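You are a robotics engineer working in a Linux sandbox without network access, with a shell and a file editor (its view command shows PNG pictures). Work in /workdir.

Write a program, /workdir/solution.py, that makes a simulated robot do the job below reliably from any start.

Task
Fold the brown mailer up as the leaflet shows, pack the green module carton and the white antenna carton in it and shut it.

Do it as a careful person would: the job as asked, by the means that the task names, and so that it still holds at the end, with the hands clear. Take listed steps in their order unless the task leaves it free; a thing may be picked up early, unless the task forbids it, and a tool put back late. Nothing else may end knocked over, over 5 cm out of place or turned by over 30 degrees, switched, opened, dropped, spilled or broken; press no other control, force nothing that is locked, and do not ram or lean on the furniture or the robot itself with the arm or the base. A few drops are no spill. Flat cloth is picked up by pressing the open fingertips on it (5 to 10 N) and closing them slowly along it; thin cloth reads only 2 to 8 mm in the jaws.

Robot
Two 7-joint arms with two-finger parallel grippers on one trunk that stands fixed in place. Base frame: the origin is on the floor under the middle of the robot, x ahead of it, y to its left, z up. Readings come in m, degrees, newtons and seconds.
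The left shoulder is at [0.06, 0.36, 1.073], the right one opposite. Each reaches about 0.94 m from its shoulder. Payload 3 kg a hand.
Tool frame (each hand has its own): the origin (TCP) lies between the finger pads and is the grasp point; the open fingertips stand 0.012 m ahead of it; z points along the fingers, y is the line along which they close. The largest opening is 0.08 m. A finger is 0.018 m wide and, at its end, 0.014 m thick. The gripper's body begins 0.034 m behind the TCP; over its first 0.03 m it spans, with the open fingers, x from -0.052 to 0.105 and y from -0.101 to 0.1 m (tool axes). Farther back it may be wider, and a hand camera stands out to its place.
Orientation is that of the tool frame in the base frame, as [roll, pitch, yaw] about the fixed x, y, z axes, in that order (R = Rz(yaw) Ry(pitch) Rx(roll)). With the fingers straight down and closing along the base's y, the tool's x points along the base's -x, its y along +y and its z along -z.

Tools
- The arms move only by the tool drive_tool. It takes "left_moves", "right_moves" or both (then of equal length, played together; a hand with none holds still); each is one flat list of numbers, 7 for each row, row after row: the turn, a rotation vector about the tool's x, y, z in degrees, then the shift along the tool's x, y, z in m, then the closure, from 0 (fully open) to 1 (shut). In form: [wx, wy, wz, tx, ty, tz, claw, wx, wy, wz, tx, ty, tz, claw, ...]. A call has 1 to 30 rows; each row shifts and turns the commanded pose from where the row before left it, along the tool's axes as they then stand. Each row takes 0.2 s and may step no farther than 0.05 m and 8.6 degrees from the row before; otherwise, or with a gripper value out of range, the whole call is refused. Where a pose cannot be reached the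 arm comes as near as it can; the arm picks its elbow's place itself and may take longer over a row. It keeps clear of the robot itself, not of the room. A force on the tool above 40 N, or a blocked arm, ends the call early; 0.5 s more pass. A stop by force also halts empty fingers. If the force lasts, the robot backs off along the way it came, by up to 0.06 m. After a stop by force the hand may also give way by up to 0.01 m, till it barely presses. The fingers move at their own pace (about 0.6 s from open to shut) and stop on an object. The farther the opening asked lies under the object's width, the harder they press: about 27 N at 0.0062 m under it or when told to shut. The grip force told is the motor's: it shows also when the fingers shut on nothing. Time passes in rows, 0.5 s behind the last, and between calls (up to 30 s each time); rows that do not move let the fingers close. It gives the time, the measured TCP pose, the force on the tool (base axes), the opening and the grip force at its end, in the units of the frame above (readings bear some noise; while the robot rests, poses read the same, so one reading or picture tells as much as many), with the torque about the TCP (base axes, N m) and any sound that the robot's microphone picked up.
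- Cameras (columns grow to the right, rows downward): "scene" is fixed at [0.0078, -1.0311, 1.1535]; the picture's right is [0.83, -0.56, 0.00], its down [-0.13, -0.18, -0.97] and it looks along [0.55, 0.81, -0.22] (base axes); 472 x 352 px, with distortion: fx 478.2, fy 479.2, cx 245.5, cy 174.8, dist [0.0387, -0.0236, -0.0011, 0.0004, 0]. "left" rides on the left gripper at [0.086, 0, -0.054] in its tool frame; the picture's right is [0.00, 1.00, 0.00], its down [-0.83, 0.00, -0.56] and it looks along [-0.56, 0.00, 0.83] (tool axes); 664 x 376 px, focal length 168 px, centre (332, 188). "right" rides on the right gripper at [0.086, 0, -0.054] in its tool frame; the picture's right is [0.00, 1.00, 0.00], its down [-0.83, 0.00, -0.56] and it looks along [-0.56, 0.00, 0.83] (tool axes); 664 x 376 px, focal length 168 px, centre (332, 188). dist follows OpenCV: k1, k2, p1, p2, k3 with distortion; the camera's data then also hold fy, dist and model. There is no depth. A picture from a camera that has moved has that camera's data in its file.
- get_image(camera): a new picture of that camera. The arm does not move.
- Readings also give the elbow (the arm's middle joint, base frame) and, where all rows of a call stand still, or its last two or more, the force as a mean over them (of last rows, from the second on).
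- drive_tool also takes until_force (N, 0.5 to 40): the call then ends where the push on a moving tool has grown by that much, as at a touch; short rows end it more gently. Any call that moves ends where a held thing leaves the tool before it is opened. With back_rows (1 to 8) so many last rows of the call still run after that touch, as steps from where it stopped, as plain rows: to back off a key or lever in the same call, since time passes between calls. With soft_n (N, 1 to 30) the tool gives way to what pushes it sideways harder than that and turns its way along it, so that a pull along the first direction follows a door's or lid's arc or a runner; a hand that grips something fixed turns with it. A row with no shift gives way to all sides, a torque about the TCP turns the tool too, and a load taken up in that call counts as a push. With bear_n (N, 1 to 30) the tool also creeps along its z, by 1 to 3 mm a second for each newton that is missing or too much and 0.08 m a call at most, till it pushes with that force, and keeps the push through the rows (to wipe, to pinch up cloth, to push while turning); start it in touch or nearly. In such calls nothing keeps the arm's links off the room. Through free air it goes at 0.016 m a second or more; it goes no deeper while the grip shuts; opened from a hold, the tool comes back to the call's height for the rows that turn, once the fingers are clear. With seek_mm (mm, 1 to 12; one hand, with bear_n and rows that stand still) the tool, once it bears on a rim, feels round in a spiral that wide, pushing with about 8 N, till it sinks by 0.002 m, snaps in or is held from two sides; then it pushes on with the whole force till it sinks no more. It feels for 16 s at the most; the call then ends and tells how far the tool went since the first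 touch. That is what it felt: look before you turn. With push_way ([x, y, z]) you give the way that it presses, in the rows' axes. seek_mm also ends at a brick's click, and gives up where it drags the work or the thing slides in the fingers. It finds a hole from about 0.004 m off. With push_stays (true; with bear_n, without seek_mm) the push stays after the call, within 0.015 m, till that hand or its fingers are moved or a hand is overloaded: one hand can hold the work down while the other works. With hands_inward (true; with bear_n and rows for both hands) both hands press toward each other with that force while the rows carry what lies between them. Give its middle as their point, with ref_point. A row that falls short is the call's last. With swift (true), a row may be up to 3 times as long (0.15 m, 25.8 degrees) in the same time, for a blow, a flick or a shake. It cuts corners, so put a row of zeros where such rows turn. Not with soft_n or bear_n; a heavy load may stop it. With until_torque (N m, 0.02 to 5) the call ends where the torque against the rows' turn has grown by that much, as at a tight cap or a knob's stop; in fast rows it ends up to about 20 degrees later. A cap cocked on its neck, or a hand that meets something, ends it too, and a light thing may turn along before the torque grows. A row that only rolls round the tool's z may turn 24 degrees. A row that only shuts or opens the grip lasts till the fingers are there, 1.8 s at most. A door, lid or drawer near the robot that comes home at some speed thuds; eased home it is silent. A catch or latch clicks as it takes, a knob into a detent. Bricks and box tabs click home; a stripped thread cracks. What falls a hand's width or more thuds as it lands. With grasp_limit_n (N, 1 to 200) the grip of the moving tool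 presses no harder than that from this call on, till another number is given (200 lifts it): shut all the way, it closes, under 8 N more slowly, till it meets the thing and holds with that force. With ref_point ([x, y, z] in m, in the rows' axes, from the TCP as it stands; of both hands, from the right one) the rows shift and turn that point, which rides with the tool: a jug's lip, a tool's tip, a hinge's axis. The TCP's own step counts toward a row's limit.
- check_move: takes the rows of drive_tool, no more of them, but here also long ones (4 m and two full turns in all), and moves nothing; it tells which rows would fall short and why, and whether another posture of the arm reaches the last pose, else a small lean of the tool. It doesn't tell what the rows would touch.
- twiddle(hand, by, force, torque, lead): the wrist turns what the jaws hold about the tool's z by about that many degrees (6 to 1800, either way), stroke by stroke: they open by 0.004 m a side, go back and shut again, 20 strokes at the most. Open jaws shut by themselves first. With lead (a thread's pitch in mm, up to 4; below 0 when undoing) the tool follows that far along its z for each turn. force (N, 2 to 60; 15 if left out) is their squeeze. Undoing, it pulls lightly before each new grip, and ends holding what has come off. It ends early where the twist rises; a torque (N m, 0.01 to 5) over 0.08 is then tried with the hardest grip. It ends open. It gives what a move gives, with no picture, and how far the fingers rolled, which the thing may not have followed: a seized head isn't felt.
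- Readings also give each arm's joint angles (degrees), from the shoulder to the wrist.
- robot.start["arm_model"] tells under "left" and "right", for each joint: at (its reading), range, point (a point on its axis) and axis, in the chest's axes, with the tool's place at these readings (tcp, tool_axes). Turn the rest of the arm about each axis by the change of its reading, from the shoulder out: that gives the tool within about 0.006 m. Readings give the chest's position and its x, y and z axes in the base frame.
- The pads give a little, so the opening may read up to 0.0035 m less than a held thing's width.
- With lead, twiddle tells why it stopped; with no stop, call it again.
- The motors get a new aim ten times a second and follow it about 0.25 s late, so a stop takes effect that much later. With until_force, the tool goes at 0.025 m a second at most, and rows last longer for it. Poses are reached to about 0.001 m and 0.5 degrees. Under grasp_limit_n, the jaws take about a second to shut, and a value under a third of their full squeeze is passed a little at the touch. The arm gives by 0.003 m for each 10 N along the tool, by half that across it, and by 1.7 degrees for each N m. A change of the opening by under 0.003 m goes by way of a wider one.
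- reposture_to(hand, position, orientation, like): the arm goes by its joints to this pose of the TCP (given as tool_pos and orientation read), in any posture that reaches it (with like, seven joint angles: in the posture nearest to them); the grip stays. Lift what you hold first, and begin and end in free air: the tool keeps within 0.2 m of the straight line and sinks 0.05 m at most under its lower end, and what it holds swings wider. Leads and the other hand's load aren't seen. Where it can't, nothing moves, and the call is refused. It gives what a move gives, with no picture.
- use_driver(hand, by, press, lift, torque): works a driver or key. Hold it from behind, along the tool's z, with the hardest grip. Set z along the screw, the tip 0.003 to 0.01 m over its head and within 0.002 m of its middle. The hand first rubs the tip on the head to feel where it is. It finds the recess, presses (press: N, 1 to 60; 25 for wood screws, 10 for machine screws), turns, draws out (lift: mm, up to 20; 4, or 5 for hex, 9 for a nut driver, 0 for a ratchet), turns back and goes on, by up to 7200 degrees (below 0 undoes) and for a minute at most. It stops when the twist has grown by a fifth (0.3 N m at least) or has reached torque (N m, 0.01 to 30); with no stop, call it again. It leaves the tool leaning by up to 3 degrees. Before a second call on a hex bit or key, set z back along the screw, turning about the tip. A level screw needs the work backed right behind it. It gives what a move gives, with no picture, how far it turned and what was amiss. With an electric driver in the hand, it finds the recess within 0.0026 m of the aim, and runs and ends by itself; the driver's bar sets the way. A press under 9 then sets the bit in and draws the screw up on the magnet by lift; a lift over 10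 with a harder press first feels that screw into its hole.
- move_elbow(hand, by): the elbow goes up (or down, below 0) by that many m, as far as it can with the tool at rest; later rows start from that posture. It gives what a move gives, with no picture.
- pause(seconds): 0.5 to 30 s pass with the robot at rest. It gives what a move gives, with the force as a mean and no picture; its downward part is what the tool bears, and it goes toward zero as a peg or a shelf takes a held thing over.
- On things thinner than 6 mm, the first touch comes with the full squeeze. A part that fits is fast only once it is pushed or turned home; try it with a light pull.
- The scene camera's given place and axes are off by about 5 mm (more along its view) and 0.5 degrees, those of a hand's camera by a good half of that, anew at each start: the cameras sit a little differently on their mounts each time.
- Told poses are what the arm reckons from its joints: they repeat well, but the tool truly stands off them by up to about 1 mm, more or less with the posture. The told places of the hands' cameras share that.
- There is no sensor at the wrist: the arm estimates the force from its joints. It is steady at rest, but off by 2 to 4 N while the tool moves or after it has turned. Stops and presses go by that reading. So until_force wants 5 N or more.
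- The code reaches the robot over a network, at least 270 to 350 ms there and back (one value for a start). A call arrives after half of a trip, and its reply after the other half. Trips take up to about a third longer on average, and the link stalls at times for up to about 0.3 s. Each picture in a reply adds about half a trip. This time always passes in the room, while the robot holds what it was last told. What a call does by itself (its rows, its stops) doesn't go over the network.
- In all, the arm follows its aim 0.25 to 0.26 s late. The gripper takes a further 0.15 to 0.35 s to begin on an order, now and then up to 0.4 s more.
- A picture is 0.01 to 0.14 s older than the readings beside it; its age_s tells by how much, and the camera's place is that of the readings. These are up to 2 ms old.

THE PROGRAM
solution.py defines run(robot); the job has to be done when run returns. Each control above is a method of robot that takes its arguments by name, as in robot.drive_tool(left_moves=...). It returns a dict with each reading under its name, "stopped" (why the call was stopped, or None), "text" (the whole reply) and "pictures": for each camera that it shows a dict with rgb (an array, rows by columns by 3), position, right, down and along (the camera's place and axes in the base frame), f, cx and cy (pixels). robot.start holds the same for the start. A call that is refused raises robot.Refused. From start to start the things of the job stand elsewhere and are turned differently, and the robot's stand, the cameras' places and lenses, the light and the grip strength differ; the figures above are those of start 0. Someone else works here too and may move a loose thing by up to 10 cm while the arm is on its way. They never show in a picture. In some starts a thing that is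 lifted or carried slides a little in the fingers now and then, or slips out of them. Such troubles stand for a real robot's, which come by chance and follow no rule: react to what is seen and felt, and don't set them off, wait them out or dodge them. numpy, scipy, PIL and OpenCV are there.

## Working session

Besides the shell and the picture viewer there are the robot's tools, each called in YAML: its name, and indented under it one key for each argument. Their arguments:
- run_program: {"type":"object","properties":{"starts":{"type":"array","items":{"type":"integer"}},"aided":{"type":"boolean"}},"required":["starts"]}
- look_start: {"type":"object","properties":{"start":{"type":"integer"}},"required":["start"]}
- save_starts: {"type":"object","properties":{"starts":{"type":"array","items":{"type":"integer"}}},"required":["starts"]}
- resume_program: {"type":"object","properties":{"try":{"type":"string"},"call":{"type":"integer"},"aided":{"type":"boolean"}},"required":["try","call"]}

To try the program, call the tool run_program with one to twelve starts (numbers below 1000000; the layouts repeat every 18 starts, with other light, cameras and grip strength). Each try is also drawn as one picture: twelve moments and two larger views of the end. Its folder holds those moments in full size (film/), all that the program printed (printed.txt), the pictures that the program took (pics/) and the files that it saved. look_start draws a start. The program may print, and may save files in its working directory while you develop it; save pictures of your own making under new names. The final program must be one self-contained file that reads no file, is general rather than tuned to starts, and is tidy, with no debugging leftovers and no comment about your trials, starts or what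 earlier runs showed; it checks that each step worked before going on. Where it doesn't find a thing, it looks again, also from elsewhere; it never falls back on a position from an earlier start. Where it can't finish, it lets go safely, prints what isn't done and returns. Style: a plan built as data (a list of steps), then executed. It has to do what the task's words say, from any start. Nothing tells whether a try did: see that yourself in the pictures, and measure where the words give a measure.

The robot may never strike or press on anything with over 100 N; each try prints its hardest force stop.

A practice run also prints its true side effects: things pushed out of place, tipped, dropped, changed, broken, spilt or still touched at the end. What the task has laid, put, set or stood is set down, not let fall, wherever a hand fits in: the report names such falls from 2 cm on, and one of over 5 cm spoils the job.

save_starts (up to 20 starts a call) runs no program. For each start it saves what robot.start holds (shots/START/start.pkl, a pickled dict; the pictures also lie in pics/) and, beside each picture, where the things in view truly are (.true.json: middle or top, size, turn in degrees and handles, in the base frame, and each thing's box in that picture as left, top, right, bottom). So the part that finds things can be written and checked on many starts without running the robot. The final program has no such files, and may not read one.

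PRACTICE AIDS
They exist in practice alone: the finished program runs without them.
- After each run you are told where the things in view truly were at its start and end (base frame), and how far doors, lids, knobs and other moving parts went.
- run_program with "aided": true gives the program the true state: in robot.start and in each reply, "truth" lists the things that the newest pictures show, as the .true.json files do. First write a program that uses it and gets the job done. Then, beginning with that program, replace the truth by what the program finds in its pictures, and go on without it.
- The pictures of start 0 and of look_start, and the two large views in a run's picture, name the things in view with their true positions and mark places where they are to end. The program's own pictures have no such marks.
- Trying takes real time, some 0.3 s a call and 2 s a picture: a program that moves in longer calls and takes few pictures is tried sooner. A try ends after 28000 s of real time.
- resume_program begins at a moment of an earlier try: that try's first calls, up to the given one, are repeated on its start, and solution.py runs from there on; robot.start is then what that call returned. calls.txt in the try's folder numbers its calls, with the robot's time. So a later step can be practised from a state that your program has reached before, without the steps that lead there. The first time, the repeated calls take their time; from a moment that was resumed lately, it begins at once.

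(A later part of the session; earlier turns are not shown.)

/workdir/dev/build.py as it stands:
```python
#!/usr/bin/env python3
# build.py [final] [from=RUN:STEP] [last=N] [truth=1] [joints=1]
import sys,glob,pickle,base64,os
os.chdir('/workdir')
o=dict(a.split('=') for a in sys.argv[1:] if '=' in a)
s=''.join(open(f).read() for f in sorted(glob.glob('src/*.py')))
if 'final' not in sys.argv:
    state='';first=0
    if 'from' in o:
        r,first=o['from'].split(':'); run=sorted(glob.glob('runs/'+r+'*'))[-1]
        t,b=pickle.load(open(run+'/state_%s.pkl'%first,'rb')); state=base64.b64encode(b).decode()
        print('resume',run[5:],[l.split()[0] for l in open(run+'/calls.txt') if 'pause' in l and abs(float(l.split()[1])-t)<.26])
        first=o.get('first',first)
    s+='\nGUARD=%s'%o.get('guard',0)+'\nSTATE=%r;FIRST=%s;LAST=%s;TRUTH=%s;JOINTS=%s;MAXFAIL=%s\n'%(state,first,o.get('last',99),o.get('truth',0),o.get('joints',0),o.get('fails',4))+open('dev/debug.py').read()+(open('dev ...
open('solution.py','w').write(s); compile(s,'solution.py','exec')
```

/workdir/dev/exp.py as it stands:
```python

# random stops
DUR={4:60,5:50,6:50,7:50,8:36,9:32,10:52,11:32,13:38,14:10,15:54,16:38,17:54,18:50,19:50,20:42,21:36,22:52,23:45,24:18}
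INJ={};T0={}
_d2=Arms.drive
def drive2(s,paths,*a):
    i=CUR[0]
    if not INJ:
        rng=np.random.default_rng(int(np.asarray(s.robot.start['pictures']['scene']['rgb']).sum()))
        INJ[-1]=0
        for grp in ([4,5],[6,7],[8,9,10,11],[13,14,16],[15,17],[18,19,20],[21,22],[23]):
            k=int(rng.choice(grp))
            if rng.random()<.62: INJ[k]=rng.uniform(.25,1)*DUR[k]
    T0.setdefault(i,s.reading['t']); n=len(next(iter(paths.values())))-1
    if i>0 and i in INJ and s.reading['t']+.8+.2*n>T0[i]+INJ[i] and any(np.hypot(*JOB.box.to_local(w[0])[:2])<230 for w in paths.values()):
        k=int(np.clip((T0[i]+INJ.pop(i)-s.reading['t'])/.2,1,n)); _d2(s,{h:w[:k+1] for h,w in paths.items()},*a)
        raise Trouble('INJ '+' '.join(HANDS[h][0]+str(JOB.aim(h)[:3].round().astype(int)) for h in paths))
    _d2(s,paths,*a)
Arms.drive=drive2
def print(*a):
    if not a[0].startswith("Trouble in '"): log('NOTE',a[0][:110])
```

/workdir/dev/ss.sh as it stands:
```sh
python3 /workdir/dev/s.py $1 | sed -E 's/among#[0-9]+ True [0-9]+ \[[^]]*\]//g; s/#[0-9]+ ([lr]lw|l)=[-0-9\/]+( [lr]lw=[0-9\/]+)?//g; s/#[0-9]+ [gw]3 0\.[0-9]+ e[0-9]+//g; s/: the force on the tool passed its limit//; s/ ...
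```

run_program:
  starts: [4026,4027,4028,4029,4030,4031]
  aided: true

```text
start 4026: the program ran to its end; ended at 1146 s after 544 calls; force stops 1, the hardest at 40 N; side effects: none; picture: runs/092_start4026/film.png
truly, at the start (base frame, m): brown mailer middle [0.55, -0.053, 0.741], turned 142.0 degrees; green module carton middle [0.514, 0.259, 0.749], turned 121.0 degrees; brown mailer inside top [0.548, -0.056, 0.743], turned 142.0 degrees; white antenna carton middle [0.465, -0.386, 0.749], turned -27.0 degrees; brown mailer right front ear middle [0.511, 0.094, 0.741], turned to -0.0 degrees (shut 90.0, open 0.0); brown mailer front wall middle [0.608, 0.02, 0.741], turned to 0.0 degrees (shut 90.0, open 0.0); brown mailer right outer wall middle [0.448, 0.027, 0.741], turned to 0.0 degrees (shut 90.0, open 0.0); brown mailer tuck flap middle [0.382, -0.267, 0.741], turned to -0.0 degrees (shut 90.0, open 0.0); brown mailer right wall top middle [0.421, 0.049, 0.741], turned to 0.0 degrees (shut 90.0, open 0.0); brown mailer left lid wing middle [0.523, -0.267, 0.741], turned to 0.0 degrees (shut 90.0, open 0.0); brown mailer left front ear middle [0.703, -0.057, 0.741], turned to -0.0 degrees (shut 90.0, open 0.0); brown mailer lid middle [0.436, -0.198, 0.741], turned to 0.0 degrees (shut 90.0, open 0.0); brown mailer right inner wall middle [0.394, 0.07, 0.741], turned to 0.0 degrees (shut 90.0, open 0.0); mailer leaflet middle [0.9, 0.066, 0.873], turned -91.0 degrees; brown mailer left back ear middle [0.59, -0.201, 0.741], turned to 0.0 degrees (shut 90.0, open 0.0); brown mailer back wall middle [0.493, -0.127, 0.741], turned to -0.0 degrees (shut 90.0, open 0.0)
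truly, at the end (base frame, m): brown mailer left wall top middle [0.474, 0.117, 0.805], turned to 90.3 degrees (shut 90.0, open 0.0); blue test plug middle [0.609, 0.455, 0.746], turned 90.0 degrees; brown mailer left outer wall middle [0.474, 0.12, 0.773], turned to 89.6 degrees (shut 90.0, open 0.0); brown mailer left inner wall middle [0.474, 0.113, 0.773], turned to 89.0 degrees (shut 90.0, open 0.0); blue test plug middle [0.609, 0.495, 0.746], turned 90.0 degrees; red test plug middle [0.609, -0.5, 0.746], turned 90.0 degrees; brown mailer right wall top middle [0.472, -0.073, 0.805], turned to 89.5 degrees (shut 90.0, open 0.0); grey test plug middle [0.609, 0.515, 0.746], turned 90.0 degrees; brown mailer right outer wall middle [0.472, -0.077, 0.773], turned to 89.6 degrees (shut 90.0, open 0.0); brown mailer right inner wall middle [0.472, -0.07, 0.774], turned to 89.8 degrees (shut 90.0, open 0.0); blue test lead middle [0.73, 0.475, 0.743]; grey test plug middle [0.609, 0.555, 0.746], turned 90.0 degrees; brown mailer lid middle [0.473, 0.022, 0.802], turned to 91.0 degrees (shut 90.0, open 0.0); brown mailer back wall middle [0.534, 0.021, 0.773], turned to 91.2 degrees (shut 90.0, open 0.0); black test plug middle [0.609, 0.575, 0.746], turned 90.0 degrees; red test lead middle [0.731, -0.52, 0.743]
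truly, parts that move: brown mailer right front ear turns from 90 (shut) to 0 (open) degrees: -0 at the start, -43.4 to 172 on the way, 89.5 at the end; brown mailer front wall turns from 90 (shut) to 0 (open) degrees: 0 at the start, 0 to 152 on the way, 89.2 at the end; brown mailer right outer wall turns from 90 (shut) to 0 (open) degrees: 0 at the start, -0.2 to 90.5 on the way, 89.6 at the end; brown mailer tuck flap turns from 90 (shut) to 0 (open) degrees: -0 at the start, -0.9 to 112.4 on the way, 88.6 at the end; brown mailer right wall top turns from 90 (shut) to 0 (open) degrees: 0 at the start, -0.5 to 99 on the way, 89.5 at the end; brown mailer left lid wing turns from 90 (shut) to 0 (open) degrees: 0 at the start, -1.5 to 171.1 on the way, 97.8 at the end; brown mailer left front ear turns from 90 (shut) to 0 (open) degrees: -0 at the start, -43.4 to 172 on the way, 89.5 at the end; brown mailer lid turns from 90 (shut) to 0 (open) degrees: 0 at the start, -1.1 to 91 on the way, 91 at the end
The mailer is folded, packed and shut.

start 4027: the program ran to its end; ended at 1082 s after 501 calls; force stops 0; side effects: none; picture: runs/092_start4027/film.png
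truly, at the start (base frame, m): brown mailer middle [0.489, 0.06, 0.741], turned -98.0 degrees; green module carton middle [0.572, 0.392, 0.749], turned -149.0 degrees; brown mailer inside top [0.493, 0.06, 0.743], turned -98.0 degrees; white antenna carton middle [0.644, -0.159, 0.749], turned 165.0 degrees; brown mailer right inner wall middle [0.461, -0.137, 0.741], turned to 0.0 degrees (shut 90.0, open 0.0); brown mailer left inner wall middle [0.518, 0.257, 0.741], turned to 0.0 degrees (shut 90.0, open 0.0); brown mailer right wall top middle [0.466, -0.103, 0.741], turned to 0.0 degrees (shut 90.0, open 0.0); brown mailer left wall top middle [0.513, 0.223, 0.741], turned to 0.0 degrees (shut 90.0, open 0.0); brown mailer right back ear middle [0.563, -0.074, 0.741], turned to 0.0 degrees (shut 90.0, open 0.0); brown mailer right outer wall middle [0.471, -0.069, 0.741], turned to 0.0 degrees (shut 90.0, open 0.0); brown mailer left outer wall middle [0.508, 0.189, 0.741], turned to 0.0 degrees (shut 90.0, open 0.0); brown mailer left back ear middle [0.598, 0.168, 0.741], turned to 0.0 degrees (shut 90.0, open 0.0); brown mailer right lid wing middle [0.657, -0.076, 0.741], turned to 0.0 degrees (shut 90.0, open 0.0); brown mailer left front ear middle [0.416, 0.194, 0.741], turned to -0.0 degrees (shut 90.0, open 0.0); brown mailer left lid wing middle [0.689, 0.143, 0.741], turned to 0.0 degrees (shut 90.0, open 0.0); brown mailer right front ear middle [0.381, -0.048, 0.741], turned to -0.0 degrees (shut 90.0, open 0.0)
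truly, at the end (base frame, m): brown mailer left wall top middle [0.469, 0.111, 0.805], turned to 90.0 degrees (shut 90.0, open 0.0); red test plug middle [0.659, -0.45, 0.746], turned 90.0 degrees; brown mailer left outer wall middle [0.469, 0.114, 0.773], turned to 89.6 degrees (shut 90.0, open 0.0); brown mailer left inner wall middle [0.469, 0.107, 0.774], turned to 89.4 degrees (shut 90.0, open 0.0); brown mailer right wall top middle [0.468, -0.079, 0.805], turned to 89.6 degrees (shut 90.0, open 0.0); red test plug middle [0.659, -0.49, 0.746], turned 90.0 degrees; brown mailer right outer wall middle [0.468, -0.083, 0.773], turned to 89.6 degrees (shut 90.0, open 0.0); brown mailer lid middle [0.469, 0.016, 0.802], turned to 91.0 degrees (shut 90.0, open 0.0); brown mailer back wall middle [0.53, 0.016, 0.773], turned to 91.2 degrees (shut 90.0, open 0.0); red test lead middle [0.781, -0.47, 0.743]; brown mailer front wall middle [0.407, 0.016, 0.773], turned to 89.1 degrees (shut 90.0, open 0.0); blue test lead middle [0.78, 0.525, 0.743]; yellow test lead middle [0.781, -0.53, 0.743]; grey test lead middle [0.78, 0.585, 0.743]; green test lead middle [0.781, -0.59, 0.743]; black test lead middle [0.78, 0.645, 0.743]
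truly, parts that move: brown mailer right inner wall turns from 90 (shut) to 0 (open) degrees: 0 at the start, -0.1 to 109.4 on the way, 89.7 at the end; brown mailer left inner wall turns from 90 (shut) to 0 (open) degrees: 0 at the start, 0 to 108.8 on the way, 89.4 at the end; brown mailer right wall top turns from 90 (shut) to 0 (open) degrees: 0 at the start, -0.5 to 99 on the way, 89.6 at the end; brown mailer left wall top turns from 90 (shut) to 0 (open) degrees: 0 at the start, -0.5 to 90.9 on the way, 90 at the end; brown mailer right back ear turns from 90 (shut) to 0 (open) degrees: 0 at the start, -44.5 to 172 on the way, 89.7 at the end; brown mailer right outer wall turns from 90 (shut) to 0 (open) degrees: 0 at the start, -0.4 to 90.4 on the way, 89.6 at the end; brown mailer left outer wall turns from 90 (shut) to 0 (open) degrees: 0 at the start, -4.2 to 90.4 on the way, 89.6 at the end; brown mailer left back ear turns from 90 (shut) to 0 (open) degrees: 0 at the start, -44.5 to 172 on the way, 89.5 at the end
The mailer is folded, packed and shut.

start 4028: the program ran to its end; ended at 1184 s after 528 calls; force stops 0; side effects: none; picture: runs/092_start4028/film.png
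truly, at the start (base frame, m): brown mailer middle [0.566, 0.126, 0.741], turned 57.0 degrees; green module carton middle [0.509, 0.427, 0.749], turned 52.0 degrees; brown mailer inside top [0.563, 0.129, 0.743], turned 57.0 degrees; white antenna carton middle [0.394, -0.137, 0.749], turned -97.0 degrees; brown mailer left inner wall middle [0.459, -0.041, 0.741], turned to 0.0 degrees (shut 90.0, open 0.0); brown mailer left wall top middle [0.477, -0.012, 0.741], turned to 0.0 degrees (shut 90.0, open 0.0); brown mailer left outer wall middle [0.496, 0.017, 0.741], turned to 0.0 degrees (shut 90.0, open 0.0); brown mailer left front ear middle [0.577, -0.026, 0.741], turned to -0.0 degrees (shut 90.0, open 0.0); brown mailer right lid wing middle [0.47, 0.32, 0.741], turned to 0.0 degrees (shut 90.0, open 0.0); brown mailer left back ear middle [0.423, 0.073, 0.741], turned to 0.0 degrees (shut 90.0, open 0.0); blue test plug middle [0.559, 0.555, 0.746], turned 90.0 degrees; brown mailer right back ear middle [0.555, 0.279, 0.741], turned to 0.0 degrees (shut 90.0, open 0.0); blue test plug middle [0.559, 0.595, 0.746], turned 90.0 degrees; brown mailer front wall middle [0.644, 0.076, 0.741], turned to 0.0 degrees (shut 90.0, open 0.0); grey test plug middle [0.559, 0.615, 0.746], turned 90.0 degrees; brown mailer lid middle [0.411, 0.226, 0.741], turned to 0.0 degrees (shut 90.0, open 0.0)
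truly, at the end (base frame, m): red test plug middle [0.559, -0.4, 0.746], turned 90.0 degrees; red test plug middle [0.559, -0.44, 0.746], turned 90.0 degrees; red test lead middle [0.681, -0.42, 0.743]; brown mailer right wall top middle [0.434, -0.112, 0.805], turned to 89.9 degrees (shut 90.0, open 0.0); brown mailer right outer wall middle [0.434, -0.115, 0.773], turned to 89.6 degrees (shut 90.0, open 0.0); brown mailer right inner wall middle [0.434, -0.108, 0.774], turned to 89.5 degrees (shut 90.0, open 0.0); yellow test lead middle [0.681, -0.48, 0.743]; brown mailer left wall top middle [0.425, 0.078, 0.804], turned to 91.2 degrees (shut 90.0, open 0.0); brown mailer left outer wall middle [0.425, 0.082, 0.773], turned to 89.6 degrees (shut 90.0, open 0.0); brown mailer left inner wall middle [0.425, 0.074, 0.773], turned to 88.2 degrees (shut 90.0, open 0.0); blue test plug middle [0.559, 0.555, 0.746], turned 90.0 degrees; brown mailer left lid wing middle [0.426, 0.067, 0.779], turned to 98.1 degrees (shut 90.0, open 0.0); green test lead middle [0.681, -0.54, 0.743]; brown mailer back wall middle [0.49, -0.014, 0.773], turned to 91.2 degrees (shut 90.0, open 0.0); brown mailer lid middle [0.43, -0.017, 0.802], turned to 90.9 degrees (shut 90.0, open 0.0); blue test plug middle [0.559, 0.595, 0.746], turned 90.0 degrees
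truly, parts that move: brown mailer left inner wall turns from 90 (shut) to 0 (open) degrees: 0 at the start, 0 to 110.6 on the way, 88.2 at the end; brown mailer left wall top turns from 90 (shut) to 0 (open) degrees: 0 at the start, -0.6 to 98.6 on the way, 91.2 at the end; brown mailer left outer wall turns from 90 (shut) to 0 (open) degrees: 0 at the start, -2.7 to 90.4 on the way, 89.6 at the end; brown mailer left front ear turns from 90 (shut) to 0 (open) degrees: -0 at the start, -52.7 to 172 on the way, 89.7 at the end; brown mailer right lid wing turns from 90 (shut) to 0 (open) degrees: 0 at the start, -1.5 to 172 on the way, 97.3 at the end; brown mailer left back ear turns from 90 (shut) to 0 (open) degrees: 0 at the start, -40.7 to 172 on the way, 89.6 at the end; brown mailer right back ear turns from 90 (shut) to 0 (open) degrees: 0 at the start, -40.7 to 172 on the way, 89.5 at the end; brown mailer front wall turns from 90 (shut) to 0 (open) degrees: 0 at the start, 0 to 154.6 on the way, 89.2 at the end
The mailer is folded, packed and shut.

start 4029: the program ran to its end; ended at 1073 s after 497 calls; force stops 0; side effects: none; picture: runs/092_start4029/film.png
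truly, at the start (base frame, m): brown mailer middle [0.538, 0.004, 0.741], turned -70.0 degrees; green module carton middle [0.604, 0.268, 0.749], turned 74.0 degrees; brown mailer inside top [0.542, 0.006, 0.743], turned -70.0 degrees; white antenna carton middle [0.815, -0.248, 0.749], turned -87.0 degrees; brown mailer right inner wall middle [0.608, -0.182, 0.741], turned to 0.0 degrees (shut 90.0, open 0.0); brown mailer right wall top middle [0.596, -0.15, 0.741], turned to 0.0 degrees (shut 90.0, open 0.0); brown mailer right outer wall middle [0.584, -0.117, 0.741], turned to 0.0 degrees (shut 90.0, open 0.0); brown mailer right back ear middle [0.667, -0.078, 0.741], turned to 0.0 degrees (shut 90.0, open 0.0); brown mailer right front ear middle [0.495, -0.142, 0.741], turned to -0.0 degrees (shut 90.0, open 0.0); brown mailer left inner wall middle [0.469, 0.191, 0.741], turned to 0.0 degrees (shut 90.0, open 0.0); brown mailer left wall top middle [0.481, 0.159, 0.741], turned to 0.0 degrees (shut 90.0, open 0.0); brown mailer right lid wing middle [0.751, -0.034, 0.741], turned to 0.0 degrees (shut 90.0, open 0.0); brown mailer left outer wall middle [0.493, 0.126, 0.741], turned to 0.0 degrees (shut 90.0, open 0.0); brown mailer left back ear middle [0.582, 0.151, 0.741], turned to 0.0 degrees (shut 90.0, open 0.0); brown mailer left front ear middle [0.41, 0.087, 0.741], turned to -0.0 degrees (shut 90.0, open 0.0); red test plug middle [0.709, -0.5, 0.746], turned 90.0 degrees
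truly, at the end (base frame, m): brown mailer left wall top middle [0.484, 0.097, 0.805], turned to 88.1 degrees (shut 90.0, open 0.0); brown mailer right wall top middle [0.477, -0.093, 0.805], turned to 89.5 degrees (shut 90.0, open 0.0); brown mailer left outer wall middle [0.484, 0.1, 0.773], turned to 89.6 degrees (shut 90.0, open 0.0); brown mailer right outer wall middle [0.476, -0.097, 0.773], turned to 89.6 degrees (shut 90.0, open 0.0); brown mailer left inner wall middle [0.483, 0.093, 0.774], turned to 91.2 degrees (shut 90.0, open 0.0); brown mailer lid middle [0.48, 0.002, 0.803], turned to 90.4 degrees (shut 90.0, open 0.0); brown mailer back wall middle [0.541, -0.001, 0.773], turned to 91.1 degrees (shut 90.0, open 0.0); brown mailer front wall middle [0.418, 0.004, 0.773], turned to 89.2 degrees (shut 90.0, open 0.0); blue test lead middle [0.83, 0.475, 0.743]; red test lead middle [0.831, -0.52, 0.743]; grey test lead middle [0.83, 0.535, 0.743]; yellow test lead middle [0.831, -0.58, 0.743]; black test lead middle [0.83, 0.595, 0.743]
truly, parts that move: brown mailer right inner wall turns from 90 (shut) to 0 (open) degrees: 0 at the start, -0.1 to 108.2 on the way, 89.9 at the end; brown mailer right wall top turns from 90 (shut) to 0 (open) degrees: 0 at the start, -0.5 to 99.2 on the way, 89.5 at the end; brown mailer right outer wall turns from 90 (shut) to 0 (open) degrees: 0 at the start, 0 to 90.4 on the way, 89.6 at the end; brown mailer right back ear turns from 90 (shut) to 0 (open) degrees: 0 at the start, -40.3 to 171.5 on the way, 89.7 at the end; brown mailer right front ear turns from 90 (shut) to 0 (open) degrees: -0 at the start, -47.9 to 172 on the way, 89.5 at the end; brown mailer left inner wall turns from 90 (shut) to 0 (open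) degrees: 0 at the start, 0 to 109.9 on the way, 91.2 at the end; brown mailer left wall top turns from 90 (shut) to 0 (open) degrees: 0 at the start, -0.5 to 89.9 on the way, 88.1 at the end; brown mailer right lid wing turns from 90 (shut) to 0 (open) degrees: 0 at the start, -1.5 to 171.1 on the way, 97.7 at the end
Trouble in 'make room': the green carton is not under the hand
The mailer is folded, packed and shut.

start 4030: the program ran to its end; ended at 1062 s after 483 calls; force stops 0; side effects: none; picture: runs/092_start4030/film.png
truly, at the start (base frame, m): brown mailer middle [0.527, 0.043, 0.741], turned -133.0 degrees; green module carton middle [0.734, 0.329, 0.749], turned -116.0 degrees; brown mailer inside top [0.529, 0.04, 0.743], turned -133.0 degrees; white antenna carton middle [0.637, -0.385, 0.749], turned -20.0 degrees; brown mailer left front ear middle [0.544, 0.194, 0.741], turned to -0.0 degrees (shut 90.0, open 0.0); brown mailer front wall middle [0.459, 0.106, 0.741], turned to 0.0 degrees (shut 90.0, open 0.0); brown mailer right lid wing middle [0.586, -0.165, 0.741], turned to 0.0 degrees (shut 90.0, open 0.0); brown mailer right back ear middle [0.509, -0.109, 0.741], turned to 0.0 degrees (shut 90.0, open 0.0); brown mailer left outer wall middle [0.616, 0.137, 0.741], turned to 0.0 degrees (shut 90.0, open 0.0); brown mailer left wall top middle [0.64, 0.162, 0.741], turned to 0.0 degrees (shut 90.0, open 0.0); brown mailer left inner wall middle [0.663, 0.187, 0.741], turned to 0.0 degrees (shut 90.0, open 0.0); brown mailer lid middle [0.661, -0.084, 0.741], turned to 0.0 degrees (shut 90.0, open 0.0); brown mailer tuck flap middle [0.724, -0.144, 0.741], turned to -0.0 degrees (shut 90.0, open 0.0);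 brown mailer right wall top middle [0.413, -0.077, 0.741], turned to 0.0 degrees (shut 90.0, open 0.0); brown mailer right inner wall middle [0.39, -0.102, 0.741], turned to 0.0 degrees (shut 90.0, open 0.0); brown mailer right front ear middle [0.376, 0.016, 0.741], turned to -0.0 degrees (shut 90.0, open 0.0)
truly, at the end (base frame, m): brown mailer left wall top middle [0.471, 0.109, 0.805], turned to 89.8 degrees (shut 90.0, open 0.0); blue test plug middle [0.659, 0.455, 0.746], turned 90.0 degrees; brown mailer left outer wall middle [0.471, 0.112, 0.773], turned to 89.6 degrees (shut 90.0, open 0.0); brown mailer left inner wall middle [0.471, 0.105, 0.774], turned to 89.5 degrees (shut 90.0, open 0.0); brown mailer right wall top middle [0.471, -0.082, 0.805], turned to 89.0 degrees (shut 90.0, open 0.0); blue test plug middle [0.659, 0.495, 0.746], turned 90.0 degrees; brown mailer right outer wall middle [0.471, -0.085, 0.773], turned to 89.6 degrees (shut 90.0, open 0.0); red test plug middle [0.659, -0.5, 0.746], turned 90.0 degrees; grey test plug middle [0.659, 0.515, 0.746], turned 90.0 degrees; grey test plug middle [0.659, 0.555, 0.746], turned 90.0 degrees; brown mailer lid middle [0.471, 0.013, 0.803], turned to 90.4 degrees (shut 90.0, open 0.0); brown mailer back wall middle [0.532, 0.014, 0.773], turned to 91.0 degrees (shut 90.0, open 0.0); blue test lead middle [0.78, 0.475, 0.743]; black test plug middle [0.659, 0.575, 0.746], turned 90.0 degrees; red test lead middle [0.781, -0.52, 0.743]; brown mailer front wall middle [0.409, 0.013, 0.773], turned to 89.3 degrees (shut 90.0, open 0.0)
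truly, parts that move: brown mailer left front ear turns from 90 (shut) to 0 (open) degrees: -0 at the start, -47.1 to 172 on the way, 89.5 at the end; brown mailer front wall turns from 90 (shut) to 0 (open) degrees: 0 at the start, 0 to 153 on the way, 89.3 at the end; brown mailer right lid wing turns from 90 (shut) to 0 (open) degrees: 0 at the start, -1.5 to 170 on the way, 97.1 at the end; brown mailer right back ear turns from 90 (shut) to 0 (open) degrees: 0 at the start, -40.7 to 172 on the way, 89.5 at the end; brown mailer left outer wall turns from 90 (shut) to 0 (open) degrees: 0 at the start, -2.6 to 90.4 on the way, 89.6 at the end; brown mailer left wall top turns from 90 (shut) to 0 (open) degrees: 0 at the start, -0.5 to 90.9 on the way, 89.8 at the end; brown mailer left inner wall turns from 90 (shut) to 0 (open) degrees: 0 at the start, 0 to 108.9 on the way, 89.5 at the end; brown mailer lid turns from 90 (shut) to 0 (open) degrees: 0 at the start, -0.8 to 90.4 on the way, 90.4 at the end
The mailer is folded, packed and shut.

start 4031: the program ran to its end; ended at 1083 s after 504 calls; force stops 0; side effects: none; picture: runs/092_start4031/film.png
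truly, at the start (base frame, m): brown mailer middle [0.553, 0.015, 0.741], turned -115.0 degrees; green module carton middle [0.656, 0.349, 0.749], turned 47.0 degrees; brown mailer inside top [0.557, 0.014, 0.743], turned -115.0 degrees; white antenna carton middle [0.557, -0.29, 0.749], turned -49.0 degrees; brown mailer left front ear middle [0.521, 0.165, 0.741], turned to -0.0 degrees (shut 90.0, open 0.0); brown mailer right lid wing middle [0.676, -0.162, 0.741], turned to 0.0 degrees (shut 90.0, open 0.0); brown mailer right back ear middle [0.586, -0.134, 0.741], turned to 0.0 degrees (shut 90.0, open 0.0); brown mailer left wall top middle [0.622, 0.165, 0.741], turned to 0.0 degrees (shut 90.0, open 0.0); brown mailer left outer wall middle [0.607, 0.134, 0.741], turned to 0.0 degrees (shut 90.0, open 0.0); brown mailer left inner wall middle [0.636, 0.197, 0.741], turned to 0.0 degrees (shut 90.0, open 0.0); brown mailer right inner wall middle [0.47, -0.166, 0.741], turned to 0.0 degrees (shut 90.0, open 0.0); brown mailer front wall middle [0.469, 0.054, 0.741], turned to 0.0 degrees (shut 90.0, open 0.0); brown mailer right wall top middle [0.485, -0.135, 0.741], turned to 0.0 degrees (shut 90.0, open 0.0); brown mailer right outer wall middle [0.499, -0.103, 0.741], turned to 0.0 degrees (shut 90.0, open 0.0); brown mailer lid middle [0.721, -0.061, 0.741], turned to 0.0 degrees (shut 90.0, open 0.0); brown mailer back wall middle [0.638, -0.023, 0.741], turned to -0.0 degrees (shut 90.0, open 0.0)
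truly, at the end (base frame, m): brown mailer middle [0.467, 0.014, 0.741], turned -90.0 degrees; brown mailer left wall top middle [0.467, 0.109, 0.805], turned to 89.8 degrees (shut 90.0, open 0.0); brown mailer left outer wall middle [0.467, 0.113, 0.773], turned to 89.6 degrees (shut 90.0, open 0.0); brown mailer left inner wall middle [0.467, 0.106, 0.774], turned to 89.6 degrees (shut 90.0, open 0.0); brown mailer right wall top middle [0.467, -0.081, 0.805], turned to 89.2 degrees (shut 90.0, open 0.0); blue test plug middle [0.709, 0.455, 0.746], turned 90.0 degrees; brown mailer right outer wall middle [0.467, -0.084, 0.773], turned to 89.6 degrees (shut 90.0, open 0.0); brown mailer right inner wall middle [0.467, -0.077, 0.774], turned to 90.2 degrees (shut 90.0, open 0.0); blue test plug middle [0.709, 0.495, 0.746], turned 90.0 degrees; grey test plug middle [0.709, 0.515, 0.746], turned 90.0 degrees; brown mailer lid middle [0.467, 0.014, 0.802], turned to 91.0 degrees (shut 90.0, open 0.0); brown mailer back wall middle [0.528, 0.014, 0.773], turned to 91.2 degrees (shut 90.0, open 0.0); grey test plug middle [0.709, 0.555, 0.746], turned 90.0 degrees; black test plug middle [0.709, 0.575, 0.746], turned 90.0 degrees; brown mailer front wall middle [0.405, 0.014, 0.773], turned to 89.1 degrees (shut 90.0, open 0.0); blue test lead middle [0.83, 0.475, 0.743]
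truly, parts that move: brown mailer left front ear turns from 90 (shut) to 0 (open) degrees: -0 at the start, -44.8 to 172 on the way, 89.5 at the end; brown mailer right lid wing turns from 90 (shut) to 0 (open) degrees: 0 at the start, -1.5 to 170.4 on the way, 97 at the end; brown mailer right back ear turns from 90 (shut) to 0 (open) degrees: 0 at the start, -40.6 to 171.8 on the way, 89.5 at the end; brown mailer left wall top turns from 90 (shut) to 0 (open) degrees: 0 at the start, -0.6 to 90.8 on the way, 89.8 at the end; brown mailer left outer wall turns from 90 (shut) to 0 (open) degrees: 0 at the start, -2.3 to 90.4 on the way, 89.6 at the end; brown mailer left inner wall turns from 90 (shut) to 0 (open) degrees: 0 at the start, 0 to 109.2 on the way, 89.6 at the end; brown mailer right inner wall turns from 90 (shut) to 0 (open) degrees: 0 at the start, -0.1 to 108.5 on the way, 90.2 at the end; brown mailer front wall turns from 90 (shut) to 0 (open) degrees: 0 at the start, -4 to 152.4 on the way, 89.1 at the end
The mailer is folded, packed and shut.
```

```bash
cd /workdir && for d in runs/092_*; do echo "== $d"; awk '/^STEP/{s=$2} /WEAK/{print s,$0}' $d/log.txt | awk '{k=$1" "$3; n[k]++; if(!(k in m)||$5/$4<m[k]){m[k]=$5/$4; t[k]=$4" "$5}} END{for(k in n) print k,n[k],t[k]}'; done; awk '/STEP 5 /,/STEP 6 /' runs/092_start4028/log.txt | cut -c1-150 | sed -n 11,24p; sh dev/ss.sh 092 2>&1 | cut -c1-220 | head -40
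```

```text
== runs/092_start4026
20 -1 2 4.9 9.1
== runs/092_start4027
== runs/092_start4028
17 1 1 4.2 8.1
== runs/092_start4029
4 -1 4 5.5 10.6
== runs/092_start4030
== runs/092_start4031
15 -1 3 3.9 6.2
4 -1 4 5.6 9.0
20 -1 3 5.1 8.8
21 -1 2 4.9 9.4
239.3 R 58 -60 61 90 0 0 0 w2.7 | box=(429,-18,751,3,9) bw=34 fw=80
241.0 R 58 -60 54 90 0 0 0 w2.7 | box=(428,-18,747,3,5) fw=83
242.7 R 58 -61 48 90 0 0 0 w2.7 | box=(428,-19,744,3,3) fw=86
244.2 R 58 -61 43 90 0 0 0 w2.7 | box=(428,-19,742,3,0) fw=89
246.9 L -190 0 50 -90 -22 0 66 | 
248.4 L -190 0 14 -90 -22 0 66 | 
251.0 L -190 0 -2 -90 -22 0 66 err [-0.5  0.6  7.7] 26N | 
254.0 R 58 -61 43 90 0 0 80 err [ 0.6 -0.3  1.8] | fw=51
255.6 R 58 -61 88 90 0 0 80 | 
259.2 R 290 119 170 87 20 -1 80 | 
262.2 reposture 1 [-0.2 -0.1  0.2 -0.1  0.2 -0. ] [2, 6, 0, 136, 31, 42, -112]
   see#14 [426.9 -17.6   2.7] 0.68 bw=33/33 | 
STEP 6 fold the back wall 265.8

 092_start4026 last 25 1145.4 18:31 [S2] stop@135.0 [S24] 
 092_start4027 last 25 1081.8 18:31 [S24] 
 092_start4028 last 25 1184.1 18:31 [S24] 
 092_start4029 last 25 1072.8 18:31 [S1] #3 g1 0.00 e0 FAIL the green carton is not under the hand') [S24] 
 092_start4030 last 25 1061.4 18:31 [S24] 
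 092_start4031 last 25 1082.8 18:31 [S18] #27 g1 0.48 e54 [S24] 
```

```bash
cd /workdir && python3 dev/build.py final && awk 'length>120{print FILENAME": "FNR}' solution.py; cp solution.py bak/final093.py; cp -r src bak/src093; tail -5 solution.py
```

```text
                break
    if index < len(PLAN):
        print("Not done: " + "; ".join(step.name for step in PLAN[index:]))
    else:
        print("The mailer is folded, packed and shut.")
```

run_program:
  starts: [5016,5017,5018,5019,5020,5021,5022,5023,5024,5025,5026,5027]

```text
start 5016: the program ran to its end; ended at 1147 s after 505 calls; force stops 0; side effects: none; picture: runs/093_start5016/film.png
truly, at the start (base frame, m): brown mailer middle [0.55, -0.053, 0.741], turned 142.0 degrees; green module carton middle [0.514, 0.259, 0.749], turned 121.0 degrees; brown mailer inside top [0.548, -0.056, 0.743], turned 142.0 degrees; white antenna carton middle [0.465, -0.386, 0.749], turned -27.0 degrees; brown mailer left lid wing middle [0.523, -0.267, 0.741], turned to 0.0 degrees (shut 90.0, open 0.0); brown mailer left back ear middle [0.59, -0.201, 0.741], turned to 0.0 degrees (shut 90.0, open 0.0); red test plug middle [0.609, -0.5, 0.746], turned 90.0 degrees; brown mailer right front ear middle [0.511, 0.094, 0.741], turned to -0.0 degrees (shut 90.0, open 0.0); brown mailer left inner wall middle [0.707, -0.176, 0.741], turned to 0.0 degrees (shut 90.0, open 0.0); brown mailer left wall top middle [0.68, -0.155, 0.741], turned to 0.0 degrees (shut 90.0, open 0.0); brown mailer left outer wall middle [0.653, -0.134, 0.741], turned to 0.0 degrees (shut 90.0, open 0.0); brown mailer lid middle [0.436, -0.198, 0.741], turned to 0.0 degrees (shut 90.0, open 0.0); brown mailer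 front wall middle [0.608, 0.02, 0.741], turned to 0.0 degrees (shut 90.0, open 0.0); red test plug middle [0.609, -0.54, 0.746], turned 90.0 degrees; brown mailer tuck flap middle [0.382, -0.267, 0.741], turned to -0.0 degrees (shut 90.0, open 0.0); brown mailer back wall middle [0.493, -0.127, 0.741], turned to -0.0 degrees (shut 90.0, open 0.0)
truly, at the end (base frame, m): blue test plug middle [0.609, 0.455, 0.746], turned 90.0 degrees; brown mailer left wall top middle [0.468, 0.115, 0.805], turned to 89.2 degrees (shut 90.0, open 0.0); brown mailer left outer wall middle [0.468, 0.118, 0.773], turned to 89.6 degrees (shut 90.0, open 0.0); brown mailer left inner wall middle [0.468, 0.111, 0.774], turned to 90.2 degrees (shut 90.0, open 0.0); blue test plug middle [0.609, 0.495, 0.746], turned 90.0 degrees; red test plug middle [0.609, -0.5, 0.746], turned 90.0 degrees; brown mailer right wall top middle [0.466, -0.076, 0.805], turned to 89.3 degrees (shut 90.0, open 0.0); grey test plug middle [0.609, 0.515, 0.746], turned 90.0 degrees; brown mailer right outer wall middle [0.466, -0.079, 0.773], turned to 89.6 degrees (shut 90.0, open 0.0); brown mailer right inner wall middle [0.466, -0.072, 0.774], turned to 90.1 degrees (shut 90.0, open 0.0); red test plug middle [0.609, -0.54, 0.746], turned 90.0 degrees; blue test lead middle [0.73, 0.475, 0.743]; grey test plug middle [0.609, 0.555, 0.746], turned 90.0 degrees; brown mailer lid middle [0.467, 0.02, 0.802], turned to 91.0 degrees (shut 90.0, open 0.0); brown mailer back wall middle [0.528, 0.019, 0.773], turned to 91.2 degrees (shut 90.0, open 0.0); black test plug middle [0.609, 0.575, 0.746], turned 90.0 degrees
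truly, parts that move: brown mailer left lid wing turns from 90 (shut) to 0 (open) degrees: 0 at the start, -1.5 to 172 on the way, 98 at the end; brown mailer left back ear turns from 90 (shut) to 0 (open) degrees: 0 at the start, -44.4 to 172 on the way, 89.9 at the end; brown mailer right front ear turns from 90 (shut) to 0 (open) degrees: -0 at the start, -48.9 to 172 on the way, 89.5 at the end; brown mailer left inner wall turns from 90 (shut) to 0 (open) degrees: 0 at the start, 0 to 109.2 on the way, 90.2 at the end; brown mailer left wall top turns from 90 (shut) to 0 (open) degrees: 0 at the start, -0.5 to 90.2 on the way, 89.2 at the end; brown mailer left outer wall turns from 90 (shut) to 0 (open) degrees: 0 at the start, -3.8 to 90.4 on the way, 89.6 at the end; brown mailer lid turns from 90 (shut) to 0 (open) degrees: 0 at the start, -1.9 to 91 on the way, 91 at the end; brown mailer front wall turns from 90 (shut) to 0 (open) degrees: 0 at the start, 0 to 153.5 on the way, 89.1 at the end
The mailer is folded, packed and shut.

start 5017: the program ran to its end; ended at 1043 s after 476 calls; force stops 0; side effects: none; picture: runs/093_start5017/film.png
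truly, at the start (base frame, m): brown mailer middle [0.489, 0.06, 0.741], turned -98.0 degrees; green module carton middle [0.572, 0.392, 0.749], turned -149.0 degrees; brown mailer inside top [0.493, 0.06, 0.743], turned -98.0 degrees; white antenna carton middle [0.644, -0.159, 0.749], turned 165.0 degrees; brown mailer left inner wall middle [0.518, 0.257, 0.741], turned to 0.0 degrees (shut 90.0, open 0.0); brown mailer left wall top middle [0.513, 0.223, 0.741], turned to 0.0 degrees (shut 90.0, open 0.0); brown mailer right back ear middle [0.563, -0.074, 0.741], turned to 0.0 degrees (shut 90.0, open 0.0); brown mailer right lid wing middle [0.657, -0.076, 0.741], turned to 0.0 degrees (shut 90.0, open 0.0); brown mailer left outer wall middle [0.508, 0.189, 0.741], turned to 0.0 degrees (shut 90.0, open 0.0); brown mailer left front ear middle [0.416, 0.194, 0.741], turned to -0.0 degrees (shut 90.0, open 0.0); blue test plug middle [0.659, 0.505, 0.746], turned 90.0 degrees; brown mailer right outer wall middle [0.471, -0.069, 0.741], turned to 0.0 degrees (shut 90.0, open 0.0); brown mailer right wall top middle [0.466, -0.103, 0.741], turned to 0.0 degrees (shut 90.0, open 0.0); brown mailer right inner wall middle [0.461, -0.137, 0.741], turned to 0.0 degrees (shut 90.0, open 0.0); brown mailer back wall middle [0.581, 0.047, 0.741], turned to -0.0 degrees (shut 90.0, open 0.0); brown mailer lid middle [0.672, 0.034, 0.741], turned to -0.0 degrees (shut 90.0, open 0.0)
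truly, at the end (base frame, m): brown mailer left wall top middle [0.471, 0.107, 0.805], turned to 90.0 degrees (shut 90.0, open 0.0); red test plug middle [0.659, -0.45, 0.746], turned 90.0 degrees; brown mailer left outer wall middle [0.471, 0.111, 0.773], turned to 89.6 degrees (shut 90.0, open 0.0); brown mailer left inner wall middle [0.471, 0.103, 0.773], turned to 89.3 degrees (shut 90.0, open 0.0); brown mailer right wall top middle [0.47, -0.083, 0.805], turned to 87.2 degrees (shut 90.0, open 0.0); red test plug middle [0.659, -0.49, 0.746], turned 90.0 degrees; brown mailer right outer wall middle [0.47, -0.087, 0.773], turned to 89.6 degrees (shut 90.0, open 0.0); brown mailer right inner wall middle [0.47, -0.079, 0.774], turned to 92.1 degrees (shut 90.0, open 0.0); blue test plug middle [0.659, 0.505, 0.746], turned 90.0 degrees; yellow test plug middle [0.659, -0.51, 0.746], turned 90.0 degrees; blue test plug middle [0.659, 0.545, 0.746], turned 90.0 degrees; yellow test plug middle [0.659, -0.55, 0.746], turned 90.0 degrees; brown mailer lid middle [0.471, 0.012, 0.803], turned to 90.1 degrees (shut 90.0, open 0.0); brown mailer back wall middle [0.531, 0.012, 0.773], turned to 91.2 degrees (shut 90.0, open 0.0); red test lead middle [0.781, -0.47, 0.743]; grey test plug middle [0.659, 0.565, 0.746], turned 90.0 degrees
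truly, parts that move: brown mailer left inner wall turns from 90 (shut) to 0 (open) degrees: 0 at the start, 0 to 108.5 on the way, 89.3 at the end; brown mailer left wall top turns from 90 (shut) to 0 (open) degrees: 0 at the start, -0.6 to 90.8 on the way, 90 at the end; brown mailer right back ear turns from 90 (shut) to 0 (open) degrees: 0 at the start, -40.8 to 171.9 on the way, 89.5 at the end; brown mailer right lid wing turns from 90 (shut) to 0 (open) degrees: 0 at the start, -1.5 to 172 on the way, 97.2 at the end; brown mailer left outer wall turns from 90 (shut) to 0 (open) degrees: 0 at the start, -2.6 to 90.4 on the way, 89.6 at the end; brown mailer left front ear turns from 90 (shut) to 0 (open) degrees: -0 at the start, -42.9 to 172 on the way, 89.9 at the end; brown mailer right outer wall turns from 90 (shut) to 0 (open) degrees: 0 at the start, -0.1 to 90.4 on the way, 89.6 at the end; brown mailer right wall top turns from 90 (shut) to 0 (open) degrees: 0 at the start, -0.5 to 99 on the way, 87.2 at the end
The mailer is folded, packed and shut.

start 5018: the program ran to its end; ended at 1174 s after 539 calls; force stops 3, the hardest at 41 N; side effects: none; picture: runs/093_start5018/film.png
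truly, at the start (base frame, m): brown mailer middle [0.566, 0.126, 0.741], turned 57.0 degrees; green module carton middle [0.509, 0.427, 0.749], turned 52.0 degrees; brown mailer inside top [0.563, 0.128, 0.743], turned 57.0 degrees; white antenna carton middle [0.394, -0.137, 0.749], turned -97.0 degrees; brown mailer lid middle [0.411, 0.226, 0.741], turned to 0.0 degrees (shut 90.0, open 0.0); brown mailer right lid wing middle [0.47, 0.319, 0.741], turned to 0.0 degrees (shut 90.0, open 0.0); brown mailer tuck flap middle [0.338, 0.274, 0.741], turned to -0.0 degrees (shut 90.0, open 0.0); brown mailer back wall middle [0.488, 0.177, 0.741], turned to -0.0 degrees (shut 90.0, open 0.0); brown mailer right back ear middle [0.556, 0.279, 0.741], turned to 0.0 degrees (shut 90.0, open 0.0); brown mailer left lid wing middle [0.351, 0.134, 0.741], turned to 0.0 degrees (shut 90.0, open 0.0); brown mailer left front ear middle [0.577, -0.026, 0.741], turned to -0.0 degrees (shut 90.0, open 0.0); brown mailer left back ear middle [0.423, 0.073, 0.741], turned to 0.0 degrees (shut 90.0, open 0.0); brown mailer right outer wall middle [0.637, 0.235, 0.741], turned to 0.0 degrees (shut 90.0, open 0.0); brown mailer front wall middle [0.644, 0.076, 0.741], turned to 0.0 degrees (shut 90.0, open 0.0); brown mailer right wall top middle [0.656, 0.265, 0.741], turned to 0.0 degrees (shut 90.0, open 0.0); brown mailer left outer wall middle [0.496, 0.017, 0.741], turned to 0.0 degrees (shut 90.0, open 0.0)
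truly, at the end (base frame, m): red test lead middle [0.681, -0.42, 0.743]; brown mailer right wall top middle [0.422, -0.125, 0.805], turned to 90.0 degrees (shut 90.0, open 0.0); brown mailer right outer wall middle [0.422, -0.128, 0.773], turned to 89.6 degrees (shut 90.0, open 0.0); yellow test lead middle [0.681, -0.48, 0.743]; brown mailer right lid wing middle [0.424, -0.102, 0.785], turned to 129.3 degrees (shut 90.0, open 0.0); brown mailer left wall top middle [0.43, 0.066, 0.805], turned to 90.1 degrees (shut 90.0, open 0.0); blue test plug middle [0.559, 0.555, 0.746], turned 90.0 degrees; brown mailer left outer wall middle [0.43, 0.069, 0.773], turned to 89.6 degrees (shut 90.0, open 0.0); brown mailer left inner wall middle [0.43, 0.062, 0.773], turned to 89.2 degrees (shut 90.0, open 0.0); brown mailer back wall middle [0.487, -0.032, 0.773], turned to 90.3 degrees (shut 90.0, open 0.0); green test lead middle [0.681, -0.54, 0.743]; brown mailer lid middle [0.427, -0.03, 0.803], turned to 91.3 degrees (shut 90.0, open 0.0); blue test plug middle [0.559, 0.595, 0.746], turned 90.0 degrees; mailer leaflet middle [0.861, 0.149, 0.873], turned -94.0 degrees; blue test lead middle [0.68, 0.575, 0.743]; grey test plug middle [0.559, 0.615, 0.746], turned 90.0 degrees
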